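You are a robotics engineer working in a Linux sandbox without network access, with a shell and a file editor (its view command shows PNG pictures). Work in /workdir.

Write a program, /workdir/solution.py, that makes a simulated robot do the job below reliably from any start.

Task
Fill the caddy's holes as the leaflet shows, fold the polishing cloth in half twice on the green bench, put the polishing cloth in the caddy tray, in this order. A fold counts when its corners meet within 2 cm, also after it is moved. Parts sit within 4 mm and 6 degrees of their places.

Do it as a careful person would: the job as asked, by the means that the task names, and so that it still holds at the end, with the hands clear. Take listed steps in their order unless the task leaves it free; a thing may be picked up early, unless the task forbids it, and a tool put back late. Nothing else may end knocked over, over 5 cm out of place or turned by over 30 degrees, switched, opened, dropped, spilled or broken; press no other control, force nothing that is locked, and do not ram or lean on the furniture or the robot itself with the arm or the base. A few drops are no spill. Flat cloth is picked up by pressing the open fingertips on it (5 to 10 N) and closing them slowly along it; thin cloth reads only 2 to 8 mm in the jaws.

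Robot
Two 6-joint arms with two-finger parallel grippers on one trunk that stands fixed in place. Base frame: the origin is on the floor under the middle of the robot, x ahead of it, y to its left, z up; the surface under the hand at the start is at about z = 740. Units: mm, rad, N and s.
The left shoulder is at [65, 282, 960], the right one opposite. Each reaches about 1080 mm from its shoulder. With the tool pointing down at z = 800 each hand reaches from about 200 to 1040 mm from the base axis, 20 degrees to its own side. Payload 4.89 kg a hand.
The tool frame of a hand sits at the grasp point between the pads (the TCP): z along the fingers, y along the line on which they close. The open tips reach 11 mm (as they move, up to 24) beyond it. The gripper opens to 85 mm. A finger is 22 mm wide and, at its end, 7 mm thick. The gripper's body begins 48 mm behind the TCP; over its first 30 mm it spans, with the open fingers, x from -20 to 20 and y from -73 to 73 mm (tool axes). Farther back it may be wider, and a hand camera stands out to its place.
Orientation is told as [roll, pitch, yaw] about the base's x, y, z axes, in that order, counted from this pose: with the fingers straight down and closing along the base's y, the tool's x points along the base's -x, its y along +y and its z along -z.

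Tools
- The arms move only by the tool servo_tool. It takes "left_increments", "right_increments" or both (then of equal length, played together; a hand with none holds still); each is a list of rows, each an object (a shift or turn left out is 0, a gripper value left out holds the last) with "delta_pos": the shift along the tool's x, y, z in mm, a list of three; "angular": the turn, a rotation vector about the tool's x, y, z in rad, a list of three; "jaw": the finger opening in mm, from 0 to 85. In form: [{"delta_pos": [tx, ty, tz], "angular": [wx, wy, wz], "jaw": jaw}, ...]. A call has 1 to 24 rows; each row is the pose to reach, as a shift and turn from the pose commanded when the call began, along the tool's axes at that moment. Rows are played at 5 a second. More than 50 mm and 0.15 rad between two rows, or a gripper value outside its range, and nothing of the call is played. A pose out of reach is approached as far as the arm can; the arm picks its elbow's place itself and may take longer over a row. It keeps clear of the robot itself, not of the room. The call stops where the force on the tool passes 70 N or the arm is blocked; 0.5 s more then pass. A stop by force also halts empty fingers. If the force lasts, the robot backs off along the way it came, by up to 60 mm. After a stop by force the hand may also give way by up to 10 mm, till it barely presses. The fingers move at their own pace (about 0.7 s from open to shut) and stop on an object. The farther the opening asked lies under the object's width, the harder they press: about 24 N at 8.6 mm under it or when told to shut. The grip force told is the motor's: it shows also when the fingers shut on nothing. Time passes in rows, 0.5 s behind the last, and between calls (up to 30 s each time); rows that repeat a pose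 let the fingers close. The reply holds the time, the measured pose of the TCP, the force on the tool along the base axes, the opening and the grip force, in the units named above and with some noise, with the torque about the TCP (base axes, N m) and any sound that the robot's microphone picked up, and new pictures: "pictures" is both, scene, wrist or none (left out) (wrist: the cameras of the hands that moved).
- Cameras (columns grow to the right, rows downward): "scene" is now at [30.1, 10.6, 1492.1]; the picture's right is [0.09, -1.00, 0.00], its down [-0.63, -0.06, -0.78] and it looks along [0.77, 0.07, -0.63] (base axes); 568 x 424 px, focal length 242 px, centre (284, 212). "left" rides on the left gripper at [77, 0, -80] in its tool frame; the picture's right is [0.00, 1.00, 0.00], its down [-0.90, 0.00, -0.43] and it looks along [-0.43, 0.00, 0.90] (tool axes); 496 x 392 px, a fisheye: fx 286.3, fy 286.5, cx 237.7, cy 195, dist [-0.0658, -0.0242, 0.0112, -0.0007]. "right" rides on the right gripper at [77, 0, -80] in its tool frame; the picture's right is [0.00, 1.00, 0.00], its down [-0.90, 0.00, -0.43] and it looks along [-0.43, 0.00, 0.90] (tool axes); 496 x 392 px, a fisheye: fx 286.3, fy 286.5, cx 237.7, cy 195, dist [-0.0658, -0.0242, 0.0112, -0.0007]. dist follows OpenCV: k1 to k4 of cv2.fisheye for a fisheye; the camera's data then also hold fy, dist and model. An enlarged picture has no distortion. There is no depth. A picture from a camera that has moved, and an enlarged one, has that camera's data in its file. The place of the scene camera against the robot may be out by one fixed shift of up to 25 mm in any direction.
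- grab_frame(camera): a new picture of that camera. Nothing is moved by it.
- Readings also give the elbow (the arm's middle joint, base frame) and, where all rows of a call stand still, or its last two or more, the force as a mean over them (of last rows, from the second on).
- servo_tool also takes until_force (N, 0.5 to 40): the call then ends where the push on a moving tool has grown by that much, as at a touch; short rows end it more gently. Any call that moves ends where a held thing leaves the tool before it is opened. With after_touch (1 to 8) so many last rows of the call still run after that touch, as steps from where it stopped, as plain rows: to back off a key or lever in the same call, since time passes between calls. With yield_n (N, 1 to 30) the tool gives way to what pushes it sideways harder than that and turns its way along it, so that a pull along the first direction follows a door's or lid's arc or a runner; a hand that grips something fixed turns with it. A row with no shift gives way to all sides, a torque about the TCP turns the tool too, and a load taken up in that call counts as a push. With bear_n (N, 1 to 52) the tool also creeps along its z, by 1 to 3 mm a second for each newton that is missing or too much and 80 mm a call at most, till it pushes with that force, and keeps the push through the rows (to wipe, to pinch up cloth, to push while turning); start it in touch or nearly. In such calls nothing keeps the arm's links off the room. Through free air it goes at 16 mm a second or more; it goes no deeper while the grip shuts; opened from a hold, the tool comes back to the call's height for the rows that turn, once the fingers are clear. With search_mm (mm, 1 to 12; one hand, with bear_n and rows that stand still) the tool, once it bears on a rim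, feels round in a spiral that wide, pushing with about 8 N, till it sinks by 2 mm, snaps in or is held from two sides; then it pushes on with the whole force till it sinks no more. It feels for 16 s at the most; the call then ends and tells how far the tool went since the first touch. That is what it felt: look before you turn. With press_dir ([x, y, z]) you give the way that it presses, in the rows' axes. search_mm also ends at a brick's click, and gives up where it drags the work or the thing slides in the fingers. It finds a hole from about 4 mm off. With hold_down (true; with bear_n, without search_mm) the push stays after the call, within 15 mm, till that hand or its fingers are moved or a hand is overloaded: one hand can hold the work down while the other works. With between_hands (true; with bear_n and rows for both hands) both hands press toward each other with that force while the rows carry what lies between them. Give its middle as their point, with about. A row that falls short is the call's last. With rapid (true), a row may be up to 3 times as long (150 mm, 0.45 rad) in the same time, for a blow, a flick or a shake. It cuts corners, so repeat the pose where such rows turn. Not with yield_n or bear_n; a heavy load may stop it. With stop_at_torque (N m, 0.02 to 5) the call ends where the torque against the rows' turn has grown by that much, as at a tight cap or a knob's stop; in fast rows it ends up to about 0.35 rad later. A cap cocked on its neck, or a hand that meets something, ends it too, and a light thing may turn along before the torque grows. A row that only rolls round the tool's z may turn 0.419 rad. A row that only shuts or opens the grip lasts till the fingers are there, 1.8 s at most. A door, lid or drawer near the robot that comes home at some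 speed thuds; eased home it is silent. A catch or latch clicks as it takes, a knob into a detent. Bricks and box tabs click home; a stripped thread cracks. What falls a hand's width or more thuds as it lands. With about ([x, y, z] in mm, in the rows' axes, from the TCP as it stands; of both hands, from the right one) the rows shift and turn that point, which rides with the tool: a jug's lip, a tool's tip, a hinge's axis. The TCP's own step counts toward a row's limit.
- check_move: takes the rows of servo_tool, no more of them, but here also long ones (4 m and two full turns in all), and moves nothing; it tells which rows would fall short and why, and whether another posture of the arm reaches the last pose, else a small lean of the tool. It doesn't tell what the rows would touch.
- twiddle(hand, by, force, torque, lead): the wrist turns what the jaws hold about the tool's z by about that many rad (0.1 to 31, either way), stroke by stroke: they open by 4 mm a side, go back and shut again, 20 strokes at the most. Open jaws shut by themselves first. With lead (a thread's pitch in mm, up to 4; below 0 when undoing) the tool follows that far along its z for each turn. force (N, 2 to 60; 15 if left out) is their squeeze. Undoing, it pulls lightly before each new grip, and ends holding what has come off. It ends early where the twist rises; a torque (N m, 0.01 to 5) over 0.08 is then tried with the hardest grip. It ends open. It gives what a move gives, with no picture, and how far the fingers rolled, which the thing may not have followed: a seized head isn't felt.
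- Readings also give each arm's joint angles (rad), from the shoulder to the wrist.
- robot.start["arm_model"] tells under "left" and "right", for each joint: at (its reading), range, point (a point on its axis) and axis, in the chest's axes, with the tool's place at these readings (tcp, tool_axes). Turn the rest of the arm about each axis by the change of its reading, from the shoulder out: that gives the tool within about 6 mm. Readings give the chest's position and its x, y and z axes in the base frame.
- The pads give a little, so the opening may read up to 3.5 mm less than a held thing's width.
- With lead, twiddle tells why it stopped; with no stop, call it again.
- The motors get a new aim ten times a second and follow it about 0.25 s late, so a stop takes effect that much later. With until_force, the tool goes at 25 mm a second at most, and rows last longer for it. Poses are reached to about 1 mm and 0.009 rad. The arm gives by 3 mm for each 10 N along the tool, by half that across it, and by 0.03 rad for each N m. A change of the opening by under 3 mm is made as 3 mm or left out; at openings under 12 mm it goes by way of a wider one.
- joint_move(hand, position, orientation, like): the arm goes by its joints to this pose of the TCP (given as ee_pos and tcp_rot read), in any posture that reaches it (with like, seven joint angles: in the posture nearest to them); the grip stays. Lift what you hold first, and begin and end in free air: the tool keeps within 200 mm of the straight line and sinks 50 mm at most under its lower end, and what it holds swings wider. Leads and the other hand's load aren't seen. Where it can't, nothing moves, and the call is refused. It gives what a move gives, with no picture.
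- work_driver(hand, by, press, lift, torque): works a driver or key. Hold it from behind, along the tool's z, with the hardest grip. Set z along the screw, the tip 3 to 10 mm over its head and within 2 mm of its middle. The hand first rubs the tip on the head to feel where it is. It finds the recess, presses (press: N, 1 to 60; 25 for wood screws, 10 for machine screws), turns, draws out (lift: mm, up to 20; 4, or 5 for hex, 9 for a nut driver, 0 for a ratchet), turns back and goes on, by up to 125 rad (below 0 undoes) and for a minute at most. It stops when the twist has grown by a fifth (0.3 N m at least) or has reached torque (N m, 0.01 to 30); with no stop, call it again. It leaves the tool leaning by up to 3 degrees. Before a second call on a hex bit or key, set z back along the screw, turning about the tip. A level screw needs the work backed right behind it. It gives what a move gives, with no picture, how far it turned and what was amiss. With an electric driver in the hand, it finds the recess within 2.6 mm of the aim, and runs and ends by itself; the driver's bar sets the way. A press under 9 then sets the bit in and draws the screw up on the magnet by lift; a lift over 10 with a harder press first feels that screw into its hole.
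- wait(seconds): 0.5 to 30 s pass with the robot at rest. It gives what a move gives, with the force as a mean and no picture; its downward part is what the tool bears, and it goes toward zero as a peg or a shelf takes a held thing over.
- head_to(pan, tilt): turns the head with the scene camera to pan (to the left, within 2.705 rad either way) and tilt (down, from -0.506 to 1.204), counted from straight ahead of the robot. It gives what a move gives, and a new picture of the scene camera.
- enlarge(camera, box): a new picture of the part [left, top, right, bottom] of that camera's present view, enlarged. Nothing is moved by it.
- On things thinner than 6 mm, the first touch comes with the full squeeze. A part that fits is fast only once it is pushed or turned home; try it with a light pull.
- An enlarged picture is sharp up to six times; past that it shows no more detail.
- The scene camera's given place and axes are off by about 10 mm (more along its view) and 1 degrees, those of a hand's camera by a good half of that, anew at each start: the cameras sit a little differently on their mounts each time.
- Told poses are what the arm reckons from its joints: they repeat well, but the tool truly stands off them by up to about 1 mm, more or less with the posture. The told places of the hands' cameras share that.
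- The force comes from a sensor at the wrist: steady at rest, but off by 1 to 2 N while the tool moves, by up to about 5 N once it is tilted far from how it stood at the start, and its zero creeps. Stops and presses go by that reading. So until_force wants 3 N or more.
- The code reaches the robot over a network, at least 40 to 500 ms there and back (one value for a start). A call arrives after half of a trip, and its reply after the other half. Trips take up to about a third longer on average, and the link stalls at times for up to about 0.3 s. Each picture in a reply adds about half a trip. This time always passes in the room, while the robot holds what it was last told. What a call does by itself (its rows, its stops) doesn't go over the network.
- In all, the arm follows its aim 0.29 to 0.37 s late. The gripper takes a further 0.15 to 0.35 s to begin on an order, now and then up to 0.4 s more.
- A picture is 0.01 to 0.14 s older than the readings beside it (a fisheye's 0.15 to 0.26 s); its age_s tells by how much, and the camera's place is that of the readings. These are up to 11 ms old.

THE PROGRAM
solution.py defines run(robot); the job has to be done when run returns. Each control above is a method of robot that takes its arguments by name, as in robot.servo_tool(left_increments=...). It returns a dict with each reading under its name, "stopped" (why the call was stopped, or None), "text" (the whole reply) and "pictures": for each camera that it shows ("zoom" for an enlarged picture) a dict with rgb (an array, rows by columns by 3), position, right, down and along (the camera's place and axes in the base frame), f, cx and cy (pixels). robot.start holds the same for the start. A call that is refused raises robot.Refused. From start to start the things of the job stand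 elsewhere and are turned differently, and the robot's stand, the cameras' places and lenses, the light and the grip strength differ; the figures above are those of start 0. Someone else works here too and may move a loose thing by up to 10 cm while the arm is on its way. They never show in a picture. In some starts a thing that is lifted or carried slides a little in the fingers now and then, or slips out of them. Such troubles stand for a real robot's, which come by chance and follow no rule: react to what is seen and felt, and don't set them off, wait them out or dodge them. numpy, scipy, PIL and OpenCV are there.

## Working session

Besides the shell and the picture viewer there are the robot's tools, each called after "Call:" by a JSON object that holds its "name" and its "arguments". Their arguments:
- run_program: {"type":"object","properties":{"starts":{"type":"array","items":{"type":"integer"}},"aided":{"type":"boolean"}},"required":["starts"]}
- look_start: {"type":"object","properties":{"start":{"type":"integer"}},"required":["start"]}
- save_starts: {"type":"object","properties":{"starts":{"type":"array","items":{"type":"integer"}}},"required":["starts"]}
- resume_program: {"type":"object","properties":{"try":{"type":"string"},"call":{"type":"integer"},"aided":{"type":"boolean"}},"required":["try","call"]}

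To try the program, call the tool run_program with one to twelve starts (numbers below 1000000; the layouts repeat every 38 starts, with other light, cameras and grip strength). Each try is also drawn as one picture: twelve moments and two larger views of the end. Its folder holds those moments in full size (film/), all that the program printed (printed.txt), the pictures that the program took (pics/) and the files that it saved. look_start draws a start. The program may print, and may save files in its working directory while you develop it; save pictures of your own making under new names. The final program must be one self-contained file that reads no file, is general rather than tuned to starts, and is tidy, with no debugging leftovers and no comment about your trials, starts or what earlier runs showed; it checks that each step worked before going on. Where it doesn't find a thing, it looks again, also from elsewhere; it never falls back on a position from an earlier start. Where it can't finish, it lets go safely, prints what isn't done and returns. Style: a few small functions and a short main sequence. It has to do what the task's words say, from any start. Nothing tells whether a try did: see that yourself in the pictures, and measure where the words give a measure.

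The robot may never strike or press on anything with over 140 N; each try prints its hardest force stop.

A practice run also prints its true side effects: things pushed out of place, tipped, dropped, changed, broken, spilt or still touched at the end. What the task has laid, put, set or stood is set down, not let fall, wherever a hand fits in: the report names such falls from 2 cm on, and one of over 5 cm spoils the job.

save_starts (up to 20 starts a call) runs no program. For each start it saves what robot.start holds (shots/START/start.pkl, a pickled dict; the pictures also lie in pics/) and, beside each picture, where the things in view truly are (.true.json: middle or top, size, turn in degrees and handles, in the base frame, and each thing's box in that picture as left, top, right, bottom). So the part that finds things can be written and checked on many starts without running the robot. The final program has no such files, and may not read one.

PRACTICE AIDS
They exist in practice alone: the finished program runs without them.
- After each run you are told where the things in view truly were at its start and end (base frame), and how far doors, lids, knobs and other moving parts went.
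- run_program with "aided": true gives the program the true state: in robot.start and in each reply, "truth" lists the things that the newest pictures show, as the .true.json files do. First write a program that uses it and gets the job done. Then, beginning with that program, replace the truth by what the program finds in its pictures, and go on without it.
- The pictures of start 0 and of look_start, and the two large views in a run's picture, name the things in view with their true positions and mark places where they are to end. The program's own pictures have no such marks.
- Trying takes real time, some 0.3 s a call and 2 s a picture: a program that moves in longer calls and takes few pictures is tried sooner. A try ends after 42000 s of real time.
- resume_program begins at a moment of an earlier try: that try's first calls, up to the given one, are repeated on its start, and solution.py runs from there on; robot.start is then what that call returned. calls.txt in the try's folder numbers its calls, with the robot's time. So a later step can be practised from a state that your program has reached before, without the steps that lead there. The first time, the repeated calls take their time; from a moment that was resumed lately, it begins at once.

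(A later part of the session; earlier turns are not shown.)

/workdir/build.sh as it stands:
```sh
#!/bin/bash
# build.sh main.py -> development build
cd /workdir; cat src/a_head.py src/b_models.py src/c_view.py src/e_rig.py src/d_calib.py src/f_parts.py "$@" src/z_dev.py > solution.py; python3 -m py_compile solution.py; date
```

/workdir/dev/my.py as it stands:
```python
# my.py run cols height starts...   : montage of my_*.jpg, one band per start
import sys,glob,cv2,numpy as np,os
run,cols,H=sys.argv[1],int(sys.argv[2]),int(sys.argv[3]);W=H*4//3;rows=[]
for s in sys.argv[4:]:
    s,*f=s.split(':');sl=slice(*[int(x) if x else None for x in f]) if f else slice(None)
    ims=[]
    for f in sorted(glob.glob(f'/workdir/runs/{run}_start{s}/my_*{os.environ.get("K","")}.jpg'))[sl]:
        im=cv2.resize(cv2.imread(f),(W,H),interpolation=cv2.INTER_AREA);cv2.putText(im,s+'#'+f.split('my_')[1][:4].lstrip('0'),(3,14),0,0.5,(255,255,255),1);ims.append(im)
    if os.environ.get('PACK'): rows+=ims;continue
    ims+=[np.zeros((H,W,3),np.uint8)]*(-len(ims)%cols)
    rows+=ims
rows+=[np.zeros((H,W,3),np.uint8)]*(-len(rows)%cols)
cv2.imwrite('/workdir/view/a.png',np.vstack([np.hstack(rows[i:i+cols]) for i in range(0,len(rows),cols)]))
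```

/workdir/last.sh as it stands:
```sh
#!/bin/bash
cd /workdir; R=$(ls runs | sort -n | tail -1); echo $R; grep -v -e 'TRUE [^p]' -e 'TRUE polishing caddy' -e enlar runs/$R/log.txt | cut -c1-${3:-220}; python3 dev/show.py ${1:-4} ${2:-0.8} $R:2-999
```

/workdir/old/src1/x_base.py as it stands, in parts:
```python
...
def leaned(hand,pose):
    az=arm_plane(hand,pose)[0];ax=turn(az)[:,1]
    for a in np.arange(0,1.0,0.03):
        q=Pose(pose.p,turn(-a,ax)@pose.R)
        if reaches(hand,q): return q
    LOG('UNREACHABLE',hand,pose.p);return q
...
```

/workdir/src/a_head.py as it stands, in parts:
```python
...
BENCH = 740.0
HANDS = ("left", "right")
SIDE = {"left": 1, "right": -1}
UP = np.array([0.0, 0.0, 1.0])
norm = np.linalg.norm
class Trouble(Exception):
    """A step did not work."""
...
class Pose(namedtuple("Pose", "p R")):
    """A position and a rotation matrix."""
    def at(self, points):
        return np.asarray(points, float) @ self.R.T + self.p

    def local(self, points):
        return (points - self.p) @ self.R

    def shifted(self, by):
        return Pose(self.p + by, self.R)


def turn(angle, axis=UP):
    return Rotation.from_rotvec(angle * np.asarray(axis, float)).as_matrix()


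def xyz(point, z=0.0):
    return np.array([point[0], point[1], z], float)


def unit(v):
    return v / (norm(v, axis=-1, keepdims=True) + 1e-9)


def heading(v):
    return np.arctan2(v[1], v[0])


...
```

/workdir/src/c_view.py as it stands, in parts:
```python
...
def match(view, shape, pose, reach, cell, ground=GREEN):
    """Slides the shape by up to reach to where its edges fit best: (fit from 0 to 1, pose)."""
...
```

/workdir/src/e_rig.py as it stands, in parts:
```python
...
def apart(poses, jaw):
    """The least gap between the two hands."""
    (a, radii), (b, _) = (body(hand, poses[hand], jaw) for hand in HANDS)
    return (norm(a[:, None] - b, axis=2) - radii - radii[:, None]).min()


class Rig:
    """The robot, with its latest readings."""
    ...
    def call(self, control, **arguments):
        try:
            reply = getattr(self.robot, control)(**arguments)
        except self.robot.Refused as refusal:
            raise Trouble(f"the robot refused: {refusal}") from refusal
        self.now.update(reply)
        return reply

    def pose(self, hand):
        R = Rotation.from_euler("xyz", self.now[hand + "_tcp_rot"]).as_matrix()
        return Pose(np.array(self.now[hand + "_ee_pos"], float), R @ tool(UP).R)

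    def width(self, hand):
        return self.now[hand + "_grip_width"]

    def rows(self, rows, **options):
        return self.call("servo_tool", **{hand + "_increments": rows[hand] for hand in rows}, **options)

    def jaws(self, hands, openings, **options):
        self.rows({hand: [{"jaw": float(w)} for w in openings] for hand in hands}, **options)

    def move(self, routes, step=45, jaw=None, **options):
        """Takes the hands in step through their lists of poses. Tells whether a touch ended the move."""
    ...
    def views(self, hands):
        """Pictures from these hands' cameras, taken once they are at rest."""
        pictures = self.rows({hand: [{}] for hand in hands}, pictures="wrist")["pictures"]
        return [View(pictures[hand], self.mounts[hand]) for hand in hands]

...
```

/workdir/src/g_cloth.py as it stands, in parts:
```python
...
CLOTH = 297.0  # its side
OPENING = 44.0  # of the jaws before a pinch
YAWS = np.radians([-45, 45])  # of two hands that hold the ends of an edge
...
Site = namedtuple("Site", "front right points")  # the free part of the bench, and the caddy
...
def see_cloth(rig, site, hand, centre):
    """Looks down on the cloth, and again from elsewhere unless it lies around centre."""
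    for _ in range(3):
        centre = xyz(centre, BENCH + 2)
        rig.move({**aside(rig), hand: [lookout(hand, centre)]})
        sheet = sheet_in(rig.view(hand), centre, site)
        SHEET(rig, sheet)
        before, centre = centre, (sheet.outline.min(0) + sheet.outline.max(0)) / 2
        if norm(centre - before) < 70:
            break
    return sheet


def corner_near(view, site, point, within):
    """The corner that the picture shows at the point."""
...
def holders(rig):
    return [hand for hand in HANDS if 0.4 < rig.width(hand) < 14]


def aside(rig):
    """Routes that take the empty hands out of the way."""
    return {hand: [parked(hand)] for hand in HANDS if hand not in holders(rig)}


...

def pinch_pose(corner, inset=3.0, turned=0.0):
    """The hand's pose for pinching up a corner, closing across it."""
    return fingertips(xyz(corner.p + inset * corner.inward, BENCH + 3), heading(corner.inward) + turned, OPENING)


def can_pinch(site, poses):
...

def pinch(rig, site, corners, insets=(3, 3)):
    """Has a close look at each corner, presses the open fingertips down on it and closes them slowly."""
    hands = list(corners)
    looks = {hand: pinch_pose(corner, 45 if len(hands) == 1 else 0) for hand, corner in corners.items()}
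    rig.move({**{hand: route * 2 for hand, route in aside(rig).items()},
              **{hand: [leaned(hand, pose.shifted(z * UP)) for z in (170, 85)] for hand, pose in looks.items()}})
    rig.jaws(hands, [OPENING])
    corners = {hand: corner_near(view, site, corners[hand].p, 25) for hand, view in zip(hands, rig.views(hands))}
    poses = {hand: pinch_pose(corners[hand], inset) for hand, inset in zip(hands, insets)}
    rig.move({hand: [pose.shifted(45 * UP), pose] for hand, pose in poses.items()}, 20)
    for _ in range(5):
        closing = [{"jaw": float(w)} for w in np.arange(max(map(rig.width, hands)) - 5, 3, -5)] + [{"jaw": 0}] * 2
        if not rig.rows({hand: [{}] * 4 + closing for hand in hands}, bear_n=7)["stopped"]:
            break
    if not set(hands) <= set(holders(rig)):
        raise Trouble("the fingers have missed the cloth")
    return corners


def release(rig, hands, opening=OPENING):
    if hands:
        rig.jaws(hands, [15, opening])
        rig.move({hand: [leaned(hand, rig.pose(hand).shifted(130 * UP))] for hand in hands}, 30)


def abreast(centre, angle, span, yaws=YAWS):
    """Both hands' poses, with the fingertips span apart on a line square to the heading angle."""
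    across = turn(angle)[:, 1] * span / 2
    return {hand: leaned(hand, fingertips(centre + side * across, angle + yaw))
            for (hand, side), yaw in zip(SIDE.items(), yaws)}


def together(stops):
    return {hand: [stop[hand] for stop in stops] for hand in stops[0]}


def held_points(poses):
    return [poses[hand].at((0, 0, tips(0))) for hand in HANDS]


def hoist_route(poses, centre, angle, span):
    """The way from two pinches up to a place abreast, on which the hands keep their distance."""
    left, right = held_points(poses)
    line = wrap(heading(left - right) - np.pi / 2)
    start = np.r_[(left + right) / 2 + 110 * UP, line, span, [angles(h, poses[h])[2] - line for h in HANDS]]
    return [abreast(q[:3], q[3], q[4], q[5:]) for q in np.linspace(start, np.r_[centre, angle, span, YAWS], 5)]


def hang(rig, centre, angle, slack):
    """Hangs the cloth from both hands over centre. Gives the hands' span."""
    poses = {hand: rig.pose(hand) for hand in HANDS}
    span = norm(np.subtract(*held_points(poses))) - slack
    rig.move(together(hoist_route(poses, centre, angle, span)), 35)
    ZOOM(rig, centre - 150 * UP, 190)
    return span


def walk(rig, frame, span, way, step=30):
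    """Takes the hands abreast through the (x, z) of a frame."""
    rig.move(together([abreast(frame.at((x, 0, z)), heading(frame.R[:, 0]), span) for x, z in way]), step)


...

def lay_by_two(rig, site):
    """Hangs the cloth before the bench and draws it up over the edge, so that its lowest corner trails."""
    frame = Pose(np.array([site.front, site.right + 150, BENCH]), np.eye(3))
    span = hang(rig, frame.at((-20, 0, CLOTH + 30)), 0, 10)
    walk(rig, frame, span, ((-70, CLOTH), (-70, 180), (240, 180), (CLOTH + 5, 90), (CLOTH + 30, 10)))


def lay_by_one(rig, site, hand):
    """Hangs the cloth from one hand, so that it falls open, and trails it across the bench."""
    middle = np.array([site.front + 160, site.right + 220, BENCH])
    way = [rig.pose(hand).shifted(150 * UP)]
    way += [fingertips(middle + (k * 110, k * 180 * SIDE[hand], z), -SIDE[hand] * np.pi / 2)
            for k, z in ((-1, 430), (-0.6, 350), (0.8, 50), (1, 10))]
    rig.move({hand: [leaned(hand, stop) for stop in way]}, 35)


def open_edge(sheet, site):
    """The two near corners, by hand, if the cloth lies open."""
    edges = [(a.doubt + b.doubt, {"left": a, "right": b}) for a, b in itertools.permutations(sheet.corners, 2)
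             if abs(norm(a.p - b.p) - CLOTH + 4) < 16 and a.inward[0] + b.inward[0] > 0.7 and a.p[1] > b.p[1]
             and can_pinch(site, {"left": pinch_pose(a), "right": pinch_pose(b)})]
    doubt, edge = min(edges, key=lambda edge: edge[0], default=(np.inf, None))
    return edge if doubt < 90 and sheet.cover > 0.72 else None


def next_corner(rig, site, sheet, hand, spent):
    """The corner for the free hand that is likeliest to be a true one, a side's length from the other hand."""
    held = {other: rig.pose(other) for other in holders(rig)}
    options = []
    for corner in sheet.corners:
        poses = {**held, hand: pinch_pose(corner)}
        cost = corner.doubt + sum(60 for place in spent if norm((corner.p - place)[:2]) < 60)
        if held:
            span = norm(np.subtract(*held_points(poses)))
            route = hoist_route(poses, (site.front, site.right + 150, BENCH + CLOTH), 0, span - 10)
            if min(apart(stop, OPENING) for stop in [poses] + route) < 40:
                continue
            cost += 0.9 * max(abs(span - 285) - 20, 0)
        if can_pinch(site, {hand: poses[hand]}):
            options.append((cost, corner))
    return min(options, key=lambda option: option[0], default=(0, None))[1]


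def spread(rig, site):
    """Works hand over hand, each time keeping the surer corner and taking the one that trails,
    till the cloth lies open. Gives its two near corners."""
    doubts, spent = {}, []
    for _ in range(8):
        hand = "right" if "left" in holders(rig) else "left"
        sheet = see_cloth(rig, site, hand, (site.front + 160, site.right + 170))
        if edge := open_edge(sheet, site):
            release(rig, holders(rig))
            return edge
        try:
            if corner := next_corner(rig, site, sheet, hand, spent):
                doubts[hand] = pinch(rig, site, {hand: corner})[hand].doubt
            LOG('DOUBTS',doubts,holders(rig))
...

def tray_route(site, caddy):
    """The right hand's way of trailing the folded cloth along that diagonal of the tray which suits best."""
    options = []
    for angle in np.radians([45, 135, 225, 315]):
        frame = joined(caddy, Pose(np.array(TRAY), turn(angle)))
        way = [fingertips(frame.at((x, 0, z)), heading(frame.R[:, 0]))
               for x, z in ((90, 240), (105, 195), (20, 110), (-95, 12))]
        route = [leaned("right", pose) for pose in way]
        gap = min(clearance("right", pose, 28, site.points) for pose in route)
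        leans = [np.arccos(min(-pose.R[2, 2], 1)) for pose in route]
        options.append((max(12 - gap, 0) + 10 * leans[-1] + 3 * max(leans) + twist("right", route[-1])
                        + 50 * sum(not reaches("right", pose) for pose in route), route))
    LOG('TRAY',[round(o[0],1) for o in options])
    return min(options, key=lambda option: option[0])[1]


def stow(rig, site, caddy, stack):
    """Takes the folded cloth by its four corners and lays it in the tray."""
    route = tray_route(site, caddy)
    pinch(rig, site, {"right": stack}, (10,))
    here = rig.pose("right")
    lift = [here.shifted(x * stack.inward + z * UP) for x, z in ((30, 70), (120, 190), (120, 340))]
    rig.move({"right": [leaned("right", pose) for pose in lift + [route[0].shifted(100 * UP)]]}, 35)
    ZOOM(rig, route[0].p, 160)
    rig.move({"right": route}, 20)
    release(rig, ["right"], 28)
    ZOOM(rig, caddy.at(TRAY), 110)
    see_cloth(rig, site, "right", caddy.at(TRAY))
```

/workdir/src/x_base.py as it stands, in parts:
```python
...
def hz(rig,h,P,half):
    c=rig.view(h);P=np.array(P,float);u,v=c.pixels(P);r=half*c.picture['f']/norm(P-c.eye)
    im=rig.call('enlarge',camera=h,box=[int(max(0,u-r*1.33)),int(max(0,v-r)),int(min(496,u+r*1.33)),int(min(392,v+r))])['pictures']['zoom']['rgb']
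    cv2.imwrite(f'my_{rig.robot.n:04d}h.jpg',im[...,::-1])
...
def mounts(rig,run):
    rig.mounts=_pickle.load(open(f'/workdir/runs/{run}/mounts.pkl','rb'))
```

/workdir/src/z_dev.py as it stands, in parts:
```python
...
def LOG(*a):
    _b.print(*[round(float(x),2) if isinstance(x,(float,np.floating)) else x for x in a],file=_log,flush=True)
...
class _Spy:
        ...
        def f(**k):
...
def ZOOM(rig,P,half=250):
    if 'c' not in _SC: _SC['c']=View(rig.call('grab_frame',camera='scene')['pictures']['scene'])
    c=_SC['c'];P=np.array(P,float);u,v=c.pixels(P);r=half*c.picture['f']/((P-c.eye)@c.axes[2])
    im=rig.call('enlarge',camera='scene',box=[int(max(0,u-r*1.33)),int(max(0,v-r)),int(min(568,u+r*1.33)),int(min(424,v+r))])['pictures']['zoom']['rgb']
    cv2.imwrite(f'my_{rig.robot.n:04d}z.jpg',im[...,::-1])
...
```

View /workdir/view/a.png

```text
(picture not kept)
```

```bash
cd /workdir && ls runs | tail -3 && wc -l src/g_cloth.py && python3 - <<'EOF'
import glob,cv2,numpy as np
fs=sorted(glob.glob('runs/038_start6/my_*c.jpg'))[5:]+sorted(glob.glob('runs/038_start31/my_*c.jpg'))[-8:]
ims=[cv2.putText(cv2.imread(f),f.split('start')[1][:12],(3,14),0,0.5,(255,255,255),1) for f in fs][:20]
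ims+=[ims[0]*0]*(-len(ims)%5)
cv2.imwrite('view/a.png',np.vstack([np.hstack(ims[i:i+5]) for i in range(0,len(ims),5)]))
EOF
```

```text
038_start6
038_start7
038_start8
329 src/g_cloth.py
```

View /workdir/view/a.png

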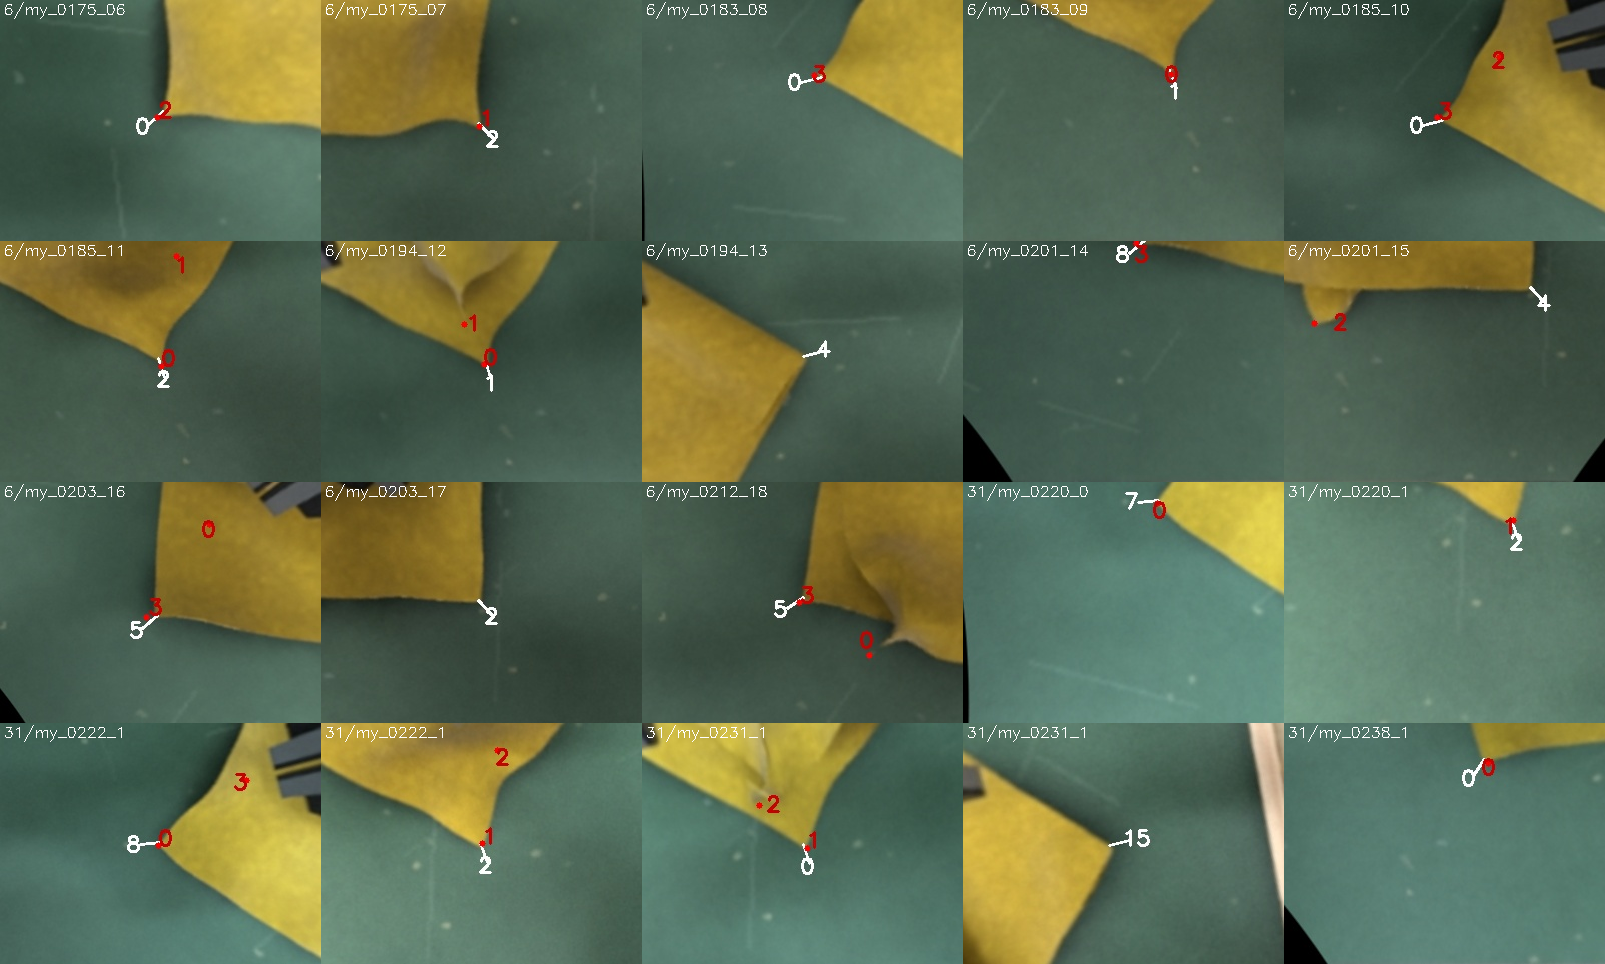

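```bash
cd /workdir && python3 - <<'EOF'
p='src/g_cloth.py';s=open(p).read()
def sub(a,b,new):
    global s
    i=s.index(a);j=s.index(b,i) if b else len(s);s=s[:i]+new+s[j:]
s=s.replace("if norm(centre - before) < 70:","if norm(centre - before) < 100:")
s=s.replace("def pinch_pose(corner, inset=3.0, turned=0.0):","def pinch_pose(corner, inset=5.0):").replace("heading(corner.inward) + turned,","heading(corner.inward),")
sub("def pinch(rig","def release",'''def close_on(rig, poses, opening):
    """Presses the open fingertips down and closes them slowly along the bench."""
    rig.move({hand: [pose.shifted(40 * UP), pose] for hand, pose in poses.items()}, 20, jaw=opening)
    for _ in range(5):
        closing = [{"jaw": float(w)} for w in np.arange(max(map(rig.width, poses)) - 5, 3, -5)] + [{"jaw": 0}] * 4
        if not rig.rows({hand: [{}] * 4 + closing for hand in poses}, bear_n=7)["stopped"]:
            return


def pinch(rig, site, corners, inset=5.0):
    """Has a close look at the corners and pinches them up, deeper if that misses. Gives the corners."""
    hands, opening = list(corners), OPENING
    looks = {hand: pinch_pose(corner, 45 if len(hands) == 1 else 0) for hand, corner in corners.items()}
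    rig.move({**{hand: route * 2 for hand, route in aside(rig).items()},
              **{hand: [leaned(hand, pose.shifted(z * UP)) for z in (170, 85)] for hand, pose in looks.items()}})
    rig.jaws(hands, [opening])
    corners = {hand: corner_near(view, site, corners[hand].p, 25) for hand, view in zip(hands, rig.views(hands))}
    for deeper in (0, 7, 14):
        close_on(rig, {hand: pinch_pose(corners[hand], inset + deeper) for hand in hands}, opening)
        hands = [hand for hand in hands if rig.width(hand) < 0.8]
        if not hands:
            return corners
    raise Trouble("the fingers have missed the cloth")


''')
sub("def hang(rig","def walk",'''def span_of(rig):
    return norm(np.subtract(*held_points({hand: rig.pose(hand) for hand in HANDS})))


def hang(rig, centre, span):
    rig.move(together(hoist_route({hand: rig.pose(hand) for hand in HANDS}, centre, span)), 35)
    ZOOM(rig, centre - 150 * UP, 190)


def stretch(rig, site):
    """Hangs the cloth from both hands and draws them apart till it is just taut. Gives their span,
    or a wider one than any edge has."""
    centre = np.array([site.front + 20, site.right + 165, BENCH + CLOTH + 30])
    hang(rig, centre, min(span_of(rig) - 12, 320))
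    taut = rig.move(together([abreast(centre, 0, 335)]), 2, until_force=3)
    LOG('SPAN',span_of(rig),taut)
    return span_of(rig) - 10 * taut


''')
s=s.replace("def hoist_route(poses, centre, angle, span):","def hoist_route(poses, centre, span):").replace("np.r_[centre, angle, span, YAWS]","np.r_[centre, 0, span, YAWS]")
sub("def lay_by_two","def lay_by_one",'''def lay_by_two(rig, site, span):
    """Lowers the cloth before the bench and draws it up over the edge, so that its lowest corners trail."""
    frame = Pose(np.array([site.front, site.right + max(span / 2, 140), BENCH]), np.eye(3))
    end = 50 + (CLOTH if span < 320 else 205)
    walk(rig, frame, span, ((20, CLOTH + 30), (-70, CLOTH + 20), (-70, 150), (end - 140, 150), (end, 10)))


''')
s=s.replace("""    rig.move({hand: [leaned(hand, stop) for stop in way]}, 35)


def open_edge""","""    rig.move(aside(rig))
    rig.move({hand: [leaned(hand, stop) for stop in way]}, 35)


def open_edge""")
sub("def open_edge","def tray_route",'''def open_edge(sheet, site):
    """The two near corners, by hand, if the cloth lies open."""
    edges = [(np.inf, None)]
    for a, b in itertools.permutations(sheet.corners, 2):
        ahead = unit(np.cross(a.p - b.p, UP))
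        if (abs(norm(a.p - b.p) - CLOTH + 12) < 25 and ahead[0] > 0.6 and ((sheet.outline - a.p) @ ahead).min() > -25
                and can_pinch(site, {"left": pinch_pose(a), "right": pinch_pose(b)})):
            edges.append((a.doubt + b.doubt, {"left": a, "right": b}))
    doubt, edge = min(edges, key=lambda edge: edge[0])
    return edge if doubt < 90 and sheet.cover > 0.62 else None


def next_corner(rig, site, sheet, hand):
    """The corner for the free hand that is likeliest to be a true one: a sharp one that has trailed."""
    held = {other: rig.pose(other) for other in holders(rig)}
    for corner in sorted(sheet.corners, key=lambda corner: corner.doubt + 0.5 * corner.p[0]):
        poses = {**held, hand: pinch_pose(corner)}
        if held:
            span = norm(np.subtract(*held_points(poses))) - 12
            route = hoist_route(poses, (site.front, site.right + 165, BENCH + CLOTH), span)
            look = {**held, hand: leaned(hand, pinch_pose(corner, 45).shifted(85 * UP))}
            if min(apart(stop, OPENING) for stop in [poses, look] + route) < 12:
                continue
        if can_pinch(site, {hand: poses[hand]}):
            return corner
    return None


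def spread(rig, site):
    """Works hand over hand, each time keeping the surer corner and taking the one that trails,
    till the cloth lies open. Ends holding it up by one edge, and gives the hands' span."""
    doubts = {}
    for _ in range(9):
        hand = "right" if "left" in holders(rig) else "left"
        sheet = see_cloth(rig, site, hand, (site.front + 170, site.right + 190))
        if edge := open_edge(sheet, site):
            release(rig, holders(rig))
            doubts = {hand: corner.doubt for hand, corner in pinch(rig, site, edge).items()}
        elif corner := next_corner(rig, site, sheet, hand):
            doubts[hand] = pinch(rig, site, {hand: corner})[hand].doubt
        LOG('DOUBTS',doubts,holders(rig))
        if len(holders(rig)) == 2:
            span = stretch(rig, site)
            if edge and abs(span + 15 - CLOTH) < 16:
                return span
            lay_by_two(rig, site, span)
            keeper, loser = sorted(HANDS, key=doubts.get)
            doubts[keeper] += 20
            release(rig, [loser])
        elif holders(rig):
            lay_by_one(rig, site, *holders(rig))
        else:
            raise Trouble("no corner of the cloth can be reached")
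    raise Trouble("the cloth does not come to lie open")


# ---------------------------------------------------------------- folding the cloth

def fold(rig, site, frame, span, inset):
    """Lays the hanging cloth half down, with its free end at the frame's origin, and brings the held
    corners back onto the free ones. Gives these."""
    angle = heading(frame.R[:, 0])
    back = (site.front - 45 - frame.p[0]) / np.cos(angle) + 150 * np.tan(angle)
    walk(rig, frame, span, ((back, CLOTH + 25), (back, CLOTH - 60), (53, CLOTH - 60), (143, 143), (111, 141), (63, 95)), 25)
    ends = {hand: frame.at((0, side * (span / 2 + 8), 0)) for hand, side in SIDE.items()}
    ZOOM(rig, frame.at((60, 0, 20)), 150)
    for within, way in ((60, ((35, 40),)), (20, ((15, 22), (0.7 * inset - 6, 8)))):
        free = {hand: corner_near(view, site, ends[hand], within) for hand, view in zip(HANDS, rig.views(HANDS))}
        LOG('FREE',*[frame.local(c.p) for c in free.values()],span)
        ends = {hand: corner.p for hand, corner in free.items()}
        edge = ends["left"] - ends["right"]
        frame = Pose(xyz(ends["right"] + edge / 2, BENCH), turn(heading(edge) - np.pi / 2))
        walk(rig, frame, span, way, 15)
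    release(rig, HANDS, 28)
    ZOOM(rig, frame.at((60, 0, 0)), 130)
    return free


def fold_twice(rig, site):
    frame = Pose(np.array([site.front + 115, site.right + 205, BENCH]), turn(-np.pi / 6))
    ends = fold(rig, site, frame, spread(rig, site), 5)
    sheet = see_cloth(rig, site, "left", frame.at((75, 0, 0)))
    crease = ends["right"].p + np.cross(ends["left"].p - ends["right"].p, UP) / 2
    pinch(rig, site, {hand: min(sheet.corners, key=lambda corner: norm(corner.p - point))
                      for hand, point in zip(HANDS, (ends["right"].p, crease))}, 11)
    frame = Pose(np.array([site.front + 35, site.right + 85, BENCH]), np.eye(3))
    span = span_of(rig) - 3
    hang(rig, frame.at((0, 0, CLOTH + 25)), span)
    ends = fold(rig, site, frame, span, 11)
    sheet = see_cloth(rig, site, "left", frame.at((75, 0, 0)))
    return min(sheet.corners, key=lambda corner: norm(corner.p - ends["left"].p))


''')
s=s.replace('{"right": stack}, (10,))','{"right": stack}, 15)')
open(p,'w').write(s)
EOF
cat >> src/x_base.py <<'EOF'
def resumed(robot,run):
    rig=Rig(robot);rig.call('wait',seconds=0.5);mounts(rig,run)
    a,b=_pickle.load(open(f'/workdir/runs/{run}/site.pkl','rb'))
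    return rig,Site(*a),Pose(*b)
EOF
python3 - <<'EOF'
import re
s=open('/workdir/src/x_base.py').read()
parts=re.split(r'(?m)^(?=def )',s)
keep=[p for p in parts if re.match(r'def (own|inward|hz|hv|tr|mounts|resumed)\(',p)]
open('/workdir/src/x_base.py','w').write(''.join(keep))
EOF
cat > src/x1.py <<'EOF'
def run(robot):
    rig,site,caddy=resumed(robot,'038_start6')
    stack = fold_twice(rig, site)
    stow(rig, site, caddy, stack)
EOF
cat > zl.sh <<'EOF'
#!/bin/bash
# latest run (or $R): log and my pictures.  zl.sh cols height width [from]
cd /workdir; R=${R:-$(ls runs | sort -n | tail -1)}; echo $R; awk -v a=${A:-0} '/^  #/{n=substr($1,2)+0} n>=a' runs/$R/log.txt | grep -v -e 'TRUE [^p]' -e 'TRUE polishing caddy' -e enlar -e grab_ -e "'pictures'" | sed -E 's/      TRUE polishing cloth/   T/; s/servo t=[0-9.]+\/[0-9]+ //; s/([0-9]{2,})\.[0-9]+/\1/g; s/, /,/g; s/np.float64//g; /until|bear/!s/ F\[[^]]*\]//g; s/\[ *-?[01] +-?[01] +(-?[0-9]+)\]/a\1/g; s/ g[0-9]+//g; s/\]\] .*/]]/' | cut -c1-${3:-170} | uniq | grep -v "${X:-^$}"
K=${K-z} python3 dev/my.py ${R%%_*} ${1:-6} ${2:-225} ${R##*start}:${4:-0}:; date
EOF
./build.sh src/g_cloth.py src/x_base.py src/x1.py
```

```text
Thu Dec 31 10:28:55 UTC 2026
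```

Call:
{"name": "resume_program", "arguments": {"try": "038_start6", "call": 170, "aided": true}}

```text
start 6: the program ran to its end; ended at 529 s after 58 calls; force stops 0; side effects: none; picture: runs/039_start6/film.png
truly, at the start (base frame, mm): polishing caddy middle [736.0, -304.0, 754.0], turned -68.0 degrees; shellac bottle middle [687.0, 294.0, 798.0], turned 48.0 degrees; oil dropper middle [812.0, -75.0, 791.0], turned 28.0 degrees; beeswax jar middle [905.0, 169.0, 767.0], turned -59.0 degrees; cork block middle [791.0, 4.0, 762.0], turned -143.0 degrees; polishing cloth middle [615.0, 138.0, 759.0], its own corners [[590.0, 236.0, 741.0], [662.0, 181.0, 744.0], [576.0, 34.0, 741.0], [648.0, 73.0, 758.0]], 20% lying open; green bench top [878.0, -120.0, 740.0], turned -90.0 degrees; caddy tray top [699.0, -318.0, 746.0], turned -68.0 degrees
truly, at the end (base frame, mm): polishing caddy middle [739.0, -305.0, 754.0], turned -68.0 degrees; shellac bottle middle [811.0, -192.0, 804.0], turned 11.0 degrees; oil dropper middle [828.0, -235.0, 797.0], turned -85.0 degrees; beeswax jar middle [848.0, -286.0, 773.0], turned -112.0 degrees; cork block middle [871.0, -341.0, 768.0], turned 112.0 degrees; polishing cloth middle [711.0, -330.0, 760.0], its own corners [[705.0, -358.0, 754.0], [629.0, -291.0, 765.0], [597.0, -285.0, 750.0], [719.0, -359.0, 747.0]], 24% lying open; green bench top [878.0, -120.0, 740.0], turned -90.0 degrees; caddy tray top [703.0, -320.0, 746.0], turned -68.0 degrees
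real 299
```

```bash
cd /workdir && ./zl.sh 4 300 150
```

```text
039_start6
   T [[870,-15,764],[635,-41,741],[641,246,747],[908,189,756]]
  #1 wait t=397/2 {'seconds': 0.5}
  #2 L1 [723 126 1172] [  0   6 -13] w44 
SHEET 0.8 (883,-6) d11 (914,188) d0 (641,246) d0 (864,-42) d18 (637,-42) d14 (867,89) d86
  #4 R2 [863 -20 773] a45 w44 
   T [[902,-12,749],[635,-41,741],[641,246,747],[908,189,756]]
  #5 R5 [862 -21 903] a45 w44 
   T [[903,-12,749],[635,-41,741],[641,246,747],[908,189,756]]
  #6 L9 [640 245 849] a-46 w44 R9 [637 -42 850] a46 w44 
  #7 L1 [640 245 849] a-46 w44 R1 [637 -42 850] a46 w44 
CLOSE [640 246] (643,244) d0 off[  3. 271.]
CLOSE [636 -41] (636,-40) d3 off[  1. 268.]
  #9 L6 [646 239 765] a-49 w44 R6 [640 -36 765] a46 w44 
  #10 L16 [645 239 763] a-49 F[-0.9 0.3 6.0] w2.0 R16 [639 -37 764] a46 F[-0.3 -0.2 8.0] w1.5 {'bear_n': 7}
   T [[897,-22,750],[643,-33,740],[644,242,756],[908,189,756]]
DOUBTS {'left': 0.0,'right': (2.8881697599826524)} ['left','right']
  #11 L12 [556 238 1089] a-45 w2.0 R12 [556 -25 1088] a45 w1.5 
   T [[602,-42,812],[560,-22,1064],[555,240,1081],[638,227,819]]
   T [[594,-42,812],[560,-22,1065],[555,240,1081],[636,225,818]]
   T [[583,-43,811],[560,-22,1065],[555,240,1081],[634,224,818]]
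  #14 L19 [557 248 1089] a-45 F[-0.3 -2.2 0.2] w2.0 R19 [556 -36 1089] a45 F[-0.4 2.4 0.6] w1.5 {'until_force': 3} stopped in row 9 (right hand): touc
   T [[585,-39,809],[560,-33,1065],[556,250,1082],[630,230,817]]
SPAN 284 True
  #15 L24 [658 300 1000] a-75 w2.0 R24 [522 62 1001] a15 w1.5 
   T [[512,65,724],[527,64,978],[659,303,993],[657,315,741]]
  #16 L16 [776 234 859] a-75 w2.0 R16 [638 -4.8 859] a15 w1.5 
   T [[601,9,744],[644,-4,836],[776,237,852],[752,260,741]]
CLOSE [724 271] (752,258) d0 off[ 2. 32.]
CLOSE [579  20] (603,10) d2 off[ 2. 44.]
FREE [ 30 147   2. ] [  25.  -141    2. ] 274
  #19 L4 [778 234 804] a-76 w2.0 R4 [636 -1.1 803] a14 w1.5 
   T [[601,9,744],[641,0,780],[778,236,796],[752,260,741]]
CLOSE [751 258] (752,259) d0 off[ 1. 35.]
CLOSE [602  10] (604,11) d3 off[ 4. 39.]
FREE [ -0.4 145   2. ] [   0.6 -143    2. ] 274
  #21 L4 [746 253 772] a-76 w2.0 R4 [605 18 772] a14 w1.5 
   T [[600,10,744],[610,20,748],[746,256,764],[752,261,741]]
  #22 L2 [746 253 772] a-76 w28 R2 [605 18 772] a14 w27 
   T [[600,9,744],[605,22,742],[739,264,753],[752,261,741]]
  #23 L5 [745 253 902] a-76 w28 R5 [606 18 902] a14 w27 
   T [[600,9,743],[605,22,741],[741,267,748],[752,261,741]]
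  #25 L13 [711 109 1172] [  0   3 -15] w28 R13 [539 -519 1122] a0 w27 
SHEET 0.46 (740,267) d4 (710,-57) d7 (867,196) d14 (603,9) d18
  #27 L15 [603 9.2 850] a21 w28 R15 [710 -56 850] a104 w27 
  #28 L1 [603 9.2 850] a21 w44 R1 [710 -56 849] a104 w44 
CLOSE [602   9.3] (601,9) d0 off[ 1. 13.]
CLOSE [709 -56] (708,-52) d27 off[124. 127.]
  #30 L6 [610 14 764] a17 w44 R6 [706 -42 764] a104 w44 
   T [[602,11,744],[610,25,741],[741,268,744],[752,261,741]]
  #31 L16 [613 12 765] a18 F[2.7 -0.3 5.7] w1.5 R16 [704 -40 765] a103 F[-2.0 0.1 6.4] w3.2 {'bear_n': 7}
   T [[607,9,740],[616,13,741],[734,256,745],[750,248,741]]
  #32 L12 [571 77 1083] a-45 w1.2 R12 [571 -26 1082] a45 w2.4 
   T [[559,-38,960],[562,64,1048],[577,44,789],[583,-31,778]]
   T [[565,-40,960],[561,64,1049],[580,42,789],[589,-38,779]]
  #34 L24 [650 76 873] a-45 w1.2 R24 [650 -26 874] a45 w2.4 
   T [[651,-39,759],[642,66,837],[574,54,745],[565,-60,741]]
  #35 L1 [635 77 858] a-45 w1.2 R1 [634 -25 858] a45 w2.4 
   T [[652,-38,759],[626,67,821],[574,54,745],[565,-61,741]]
CLOSE [572.   84] (576,52) d1 off[ 3. 52.]
CLOSE [572.  -33] (566,-59) d3 off[ 2. 89.]
FREE [ 3.8 26  2. ] [ -6.4 -84   2. ] 102
  #38 L5 [611 44 804] a-50 w1.2 R5 [600 -58 805] a40 w2.4 
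   T [[650,-38,762],[605,36,764],[573,51,746],[565,-62,741]]
   T [[650,-38,762],[605,36,763],[573,51,746],[565,-62,741]]
CLOSE [575  51] (574,49) d1 off[ 2. 33.]
CLOSE [565 -59] (566,-62) d3 off[ 1. 87.]
FREE [-1.3 52  2. ] [  0.8 -58   2. ] 102
  #40 L4 [575 44 771] a-49 w1.2 R4 [567 -58 772] a41 w2.4 
   T [[628,-40,758],[589,21,747],[567,52,743],[564,-65,741]]
  #41 L2 [575 46 771] a-49 w27 R2 [567 -59 772] a41 w28 
   T [[628,-44,758],[590,19,748],[565,49,743],[571,-80,740]]
  #42 L5 [575 45 901] a-49 w27 R5 [568 -58 902] a42 w28 
   T [[628,-44,758],[590,20,748],[565,49,743],[567,-78,741]]
  #44 L12 [660 8.8 1173] [  1   6 -23] w27 R12 [533 -510 1132] [-2  1 -1] w28 
SHEET 0.24 (709,67) d7 (567,48) d4 (566,-76) d34 (685,-115) d43 (560,-46) d72
TRAY [(0.4),(1.4),(14),(3.8)]
  #46 L15 [537 519 1121] a0 w27 R15 [604 20 851] a-39 w28 
  #47 R1 [604 20 851] a-39 w44 
CLOSE [566  48] (567,48) d0 off[ 3. 36.]
  #49 R6 [579 39 765] a-37 w44 
   T [[628,-44,758],[590,20,748],[565,49,744],[567,-78,741]]
  #50 R16 [579 39 765] a-37 F[0.8 -0.9 7.0] w2.0 {'bear_n': 7}
   T [[627,-39,757],[597,26,760],[566,50,749],[565,-78,741]]
  #51 R23 [787 -356 1104] a-23 w2.0 
   T [[803,-394,994],[808,-365,1099],[771,-349,1088],[739,-396,901]]
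   T [[799,-387,993],[808,-365,1099],[771,-349,1088],[731,-375,903]]
  #53 R23 [615 -282 782] a-23 w2.0 
   T [[705,-358,754],[636,-291,777],[599,-275,766],[719,-359,747]]
  #54 R2 [615 -282 782] a-23 w28 
   T [[705,-358,754],[630,-294,767],[597,-283,751],[719,-359,747]]
  #55 R5 [615 -282 912] a-23 w28 
   T [[705,-358,754],[629,-291,765],[597,-285,750],[719,-359,747]]
  #57 L7 [540 519 1119] a0 w27 R7 [765 -322 1168] [ 0 12 -3] w28 
SHEET 0.24 (596,-286) d8 (727,-223) d3 (789,-314) d18 (783,-408) d16
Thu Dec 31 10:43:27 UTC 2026
```

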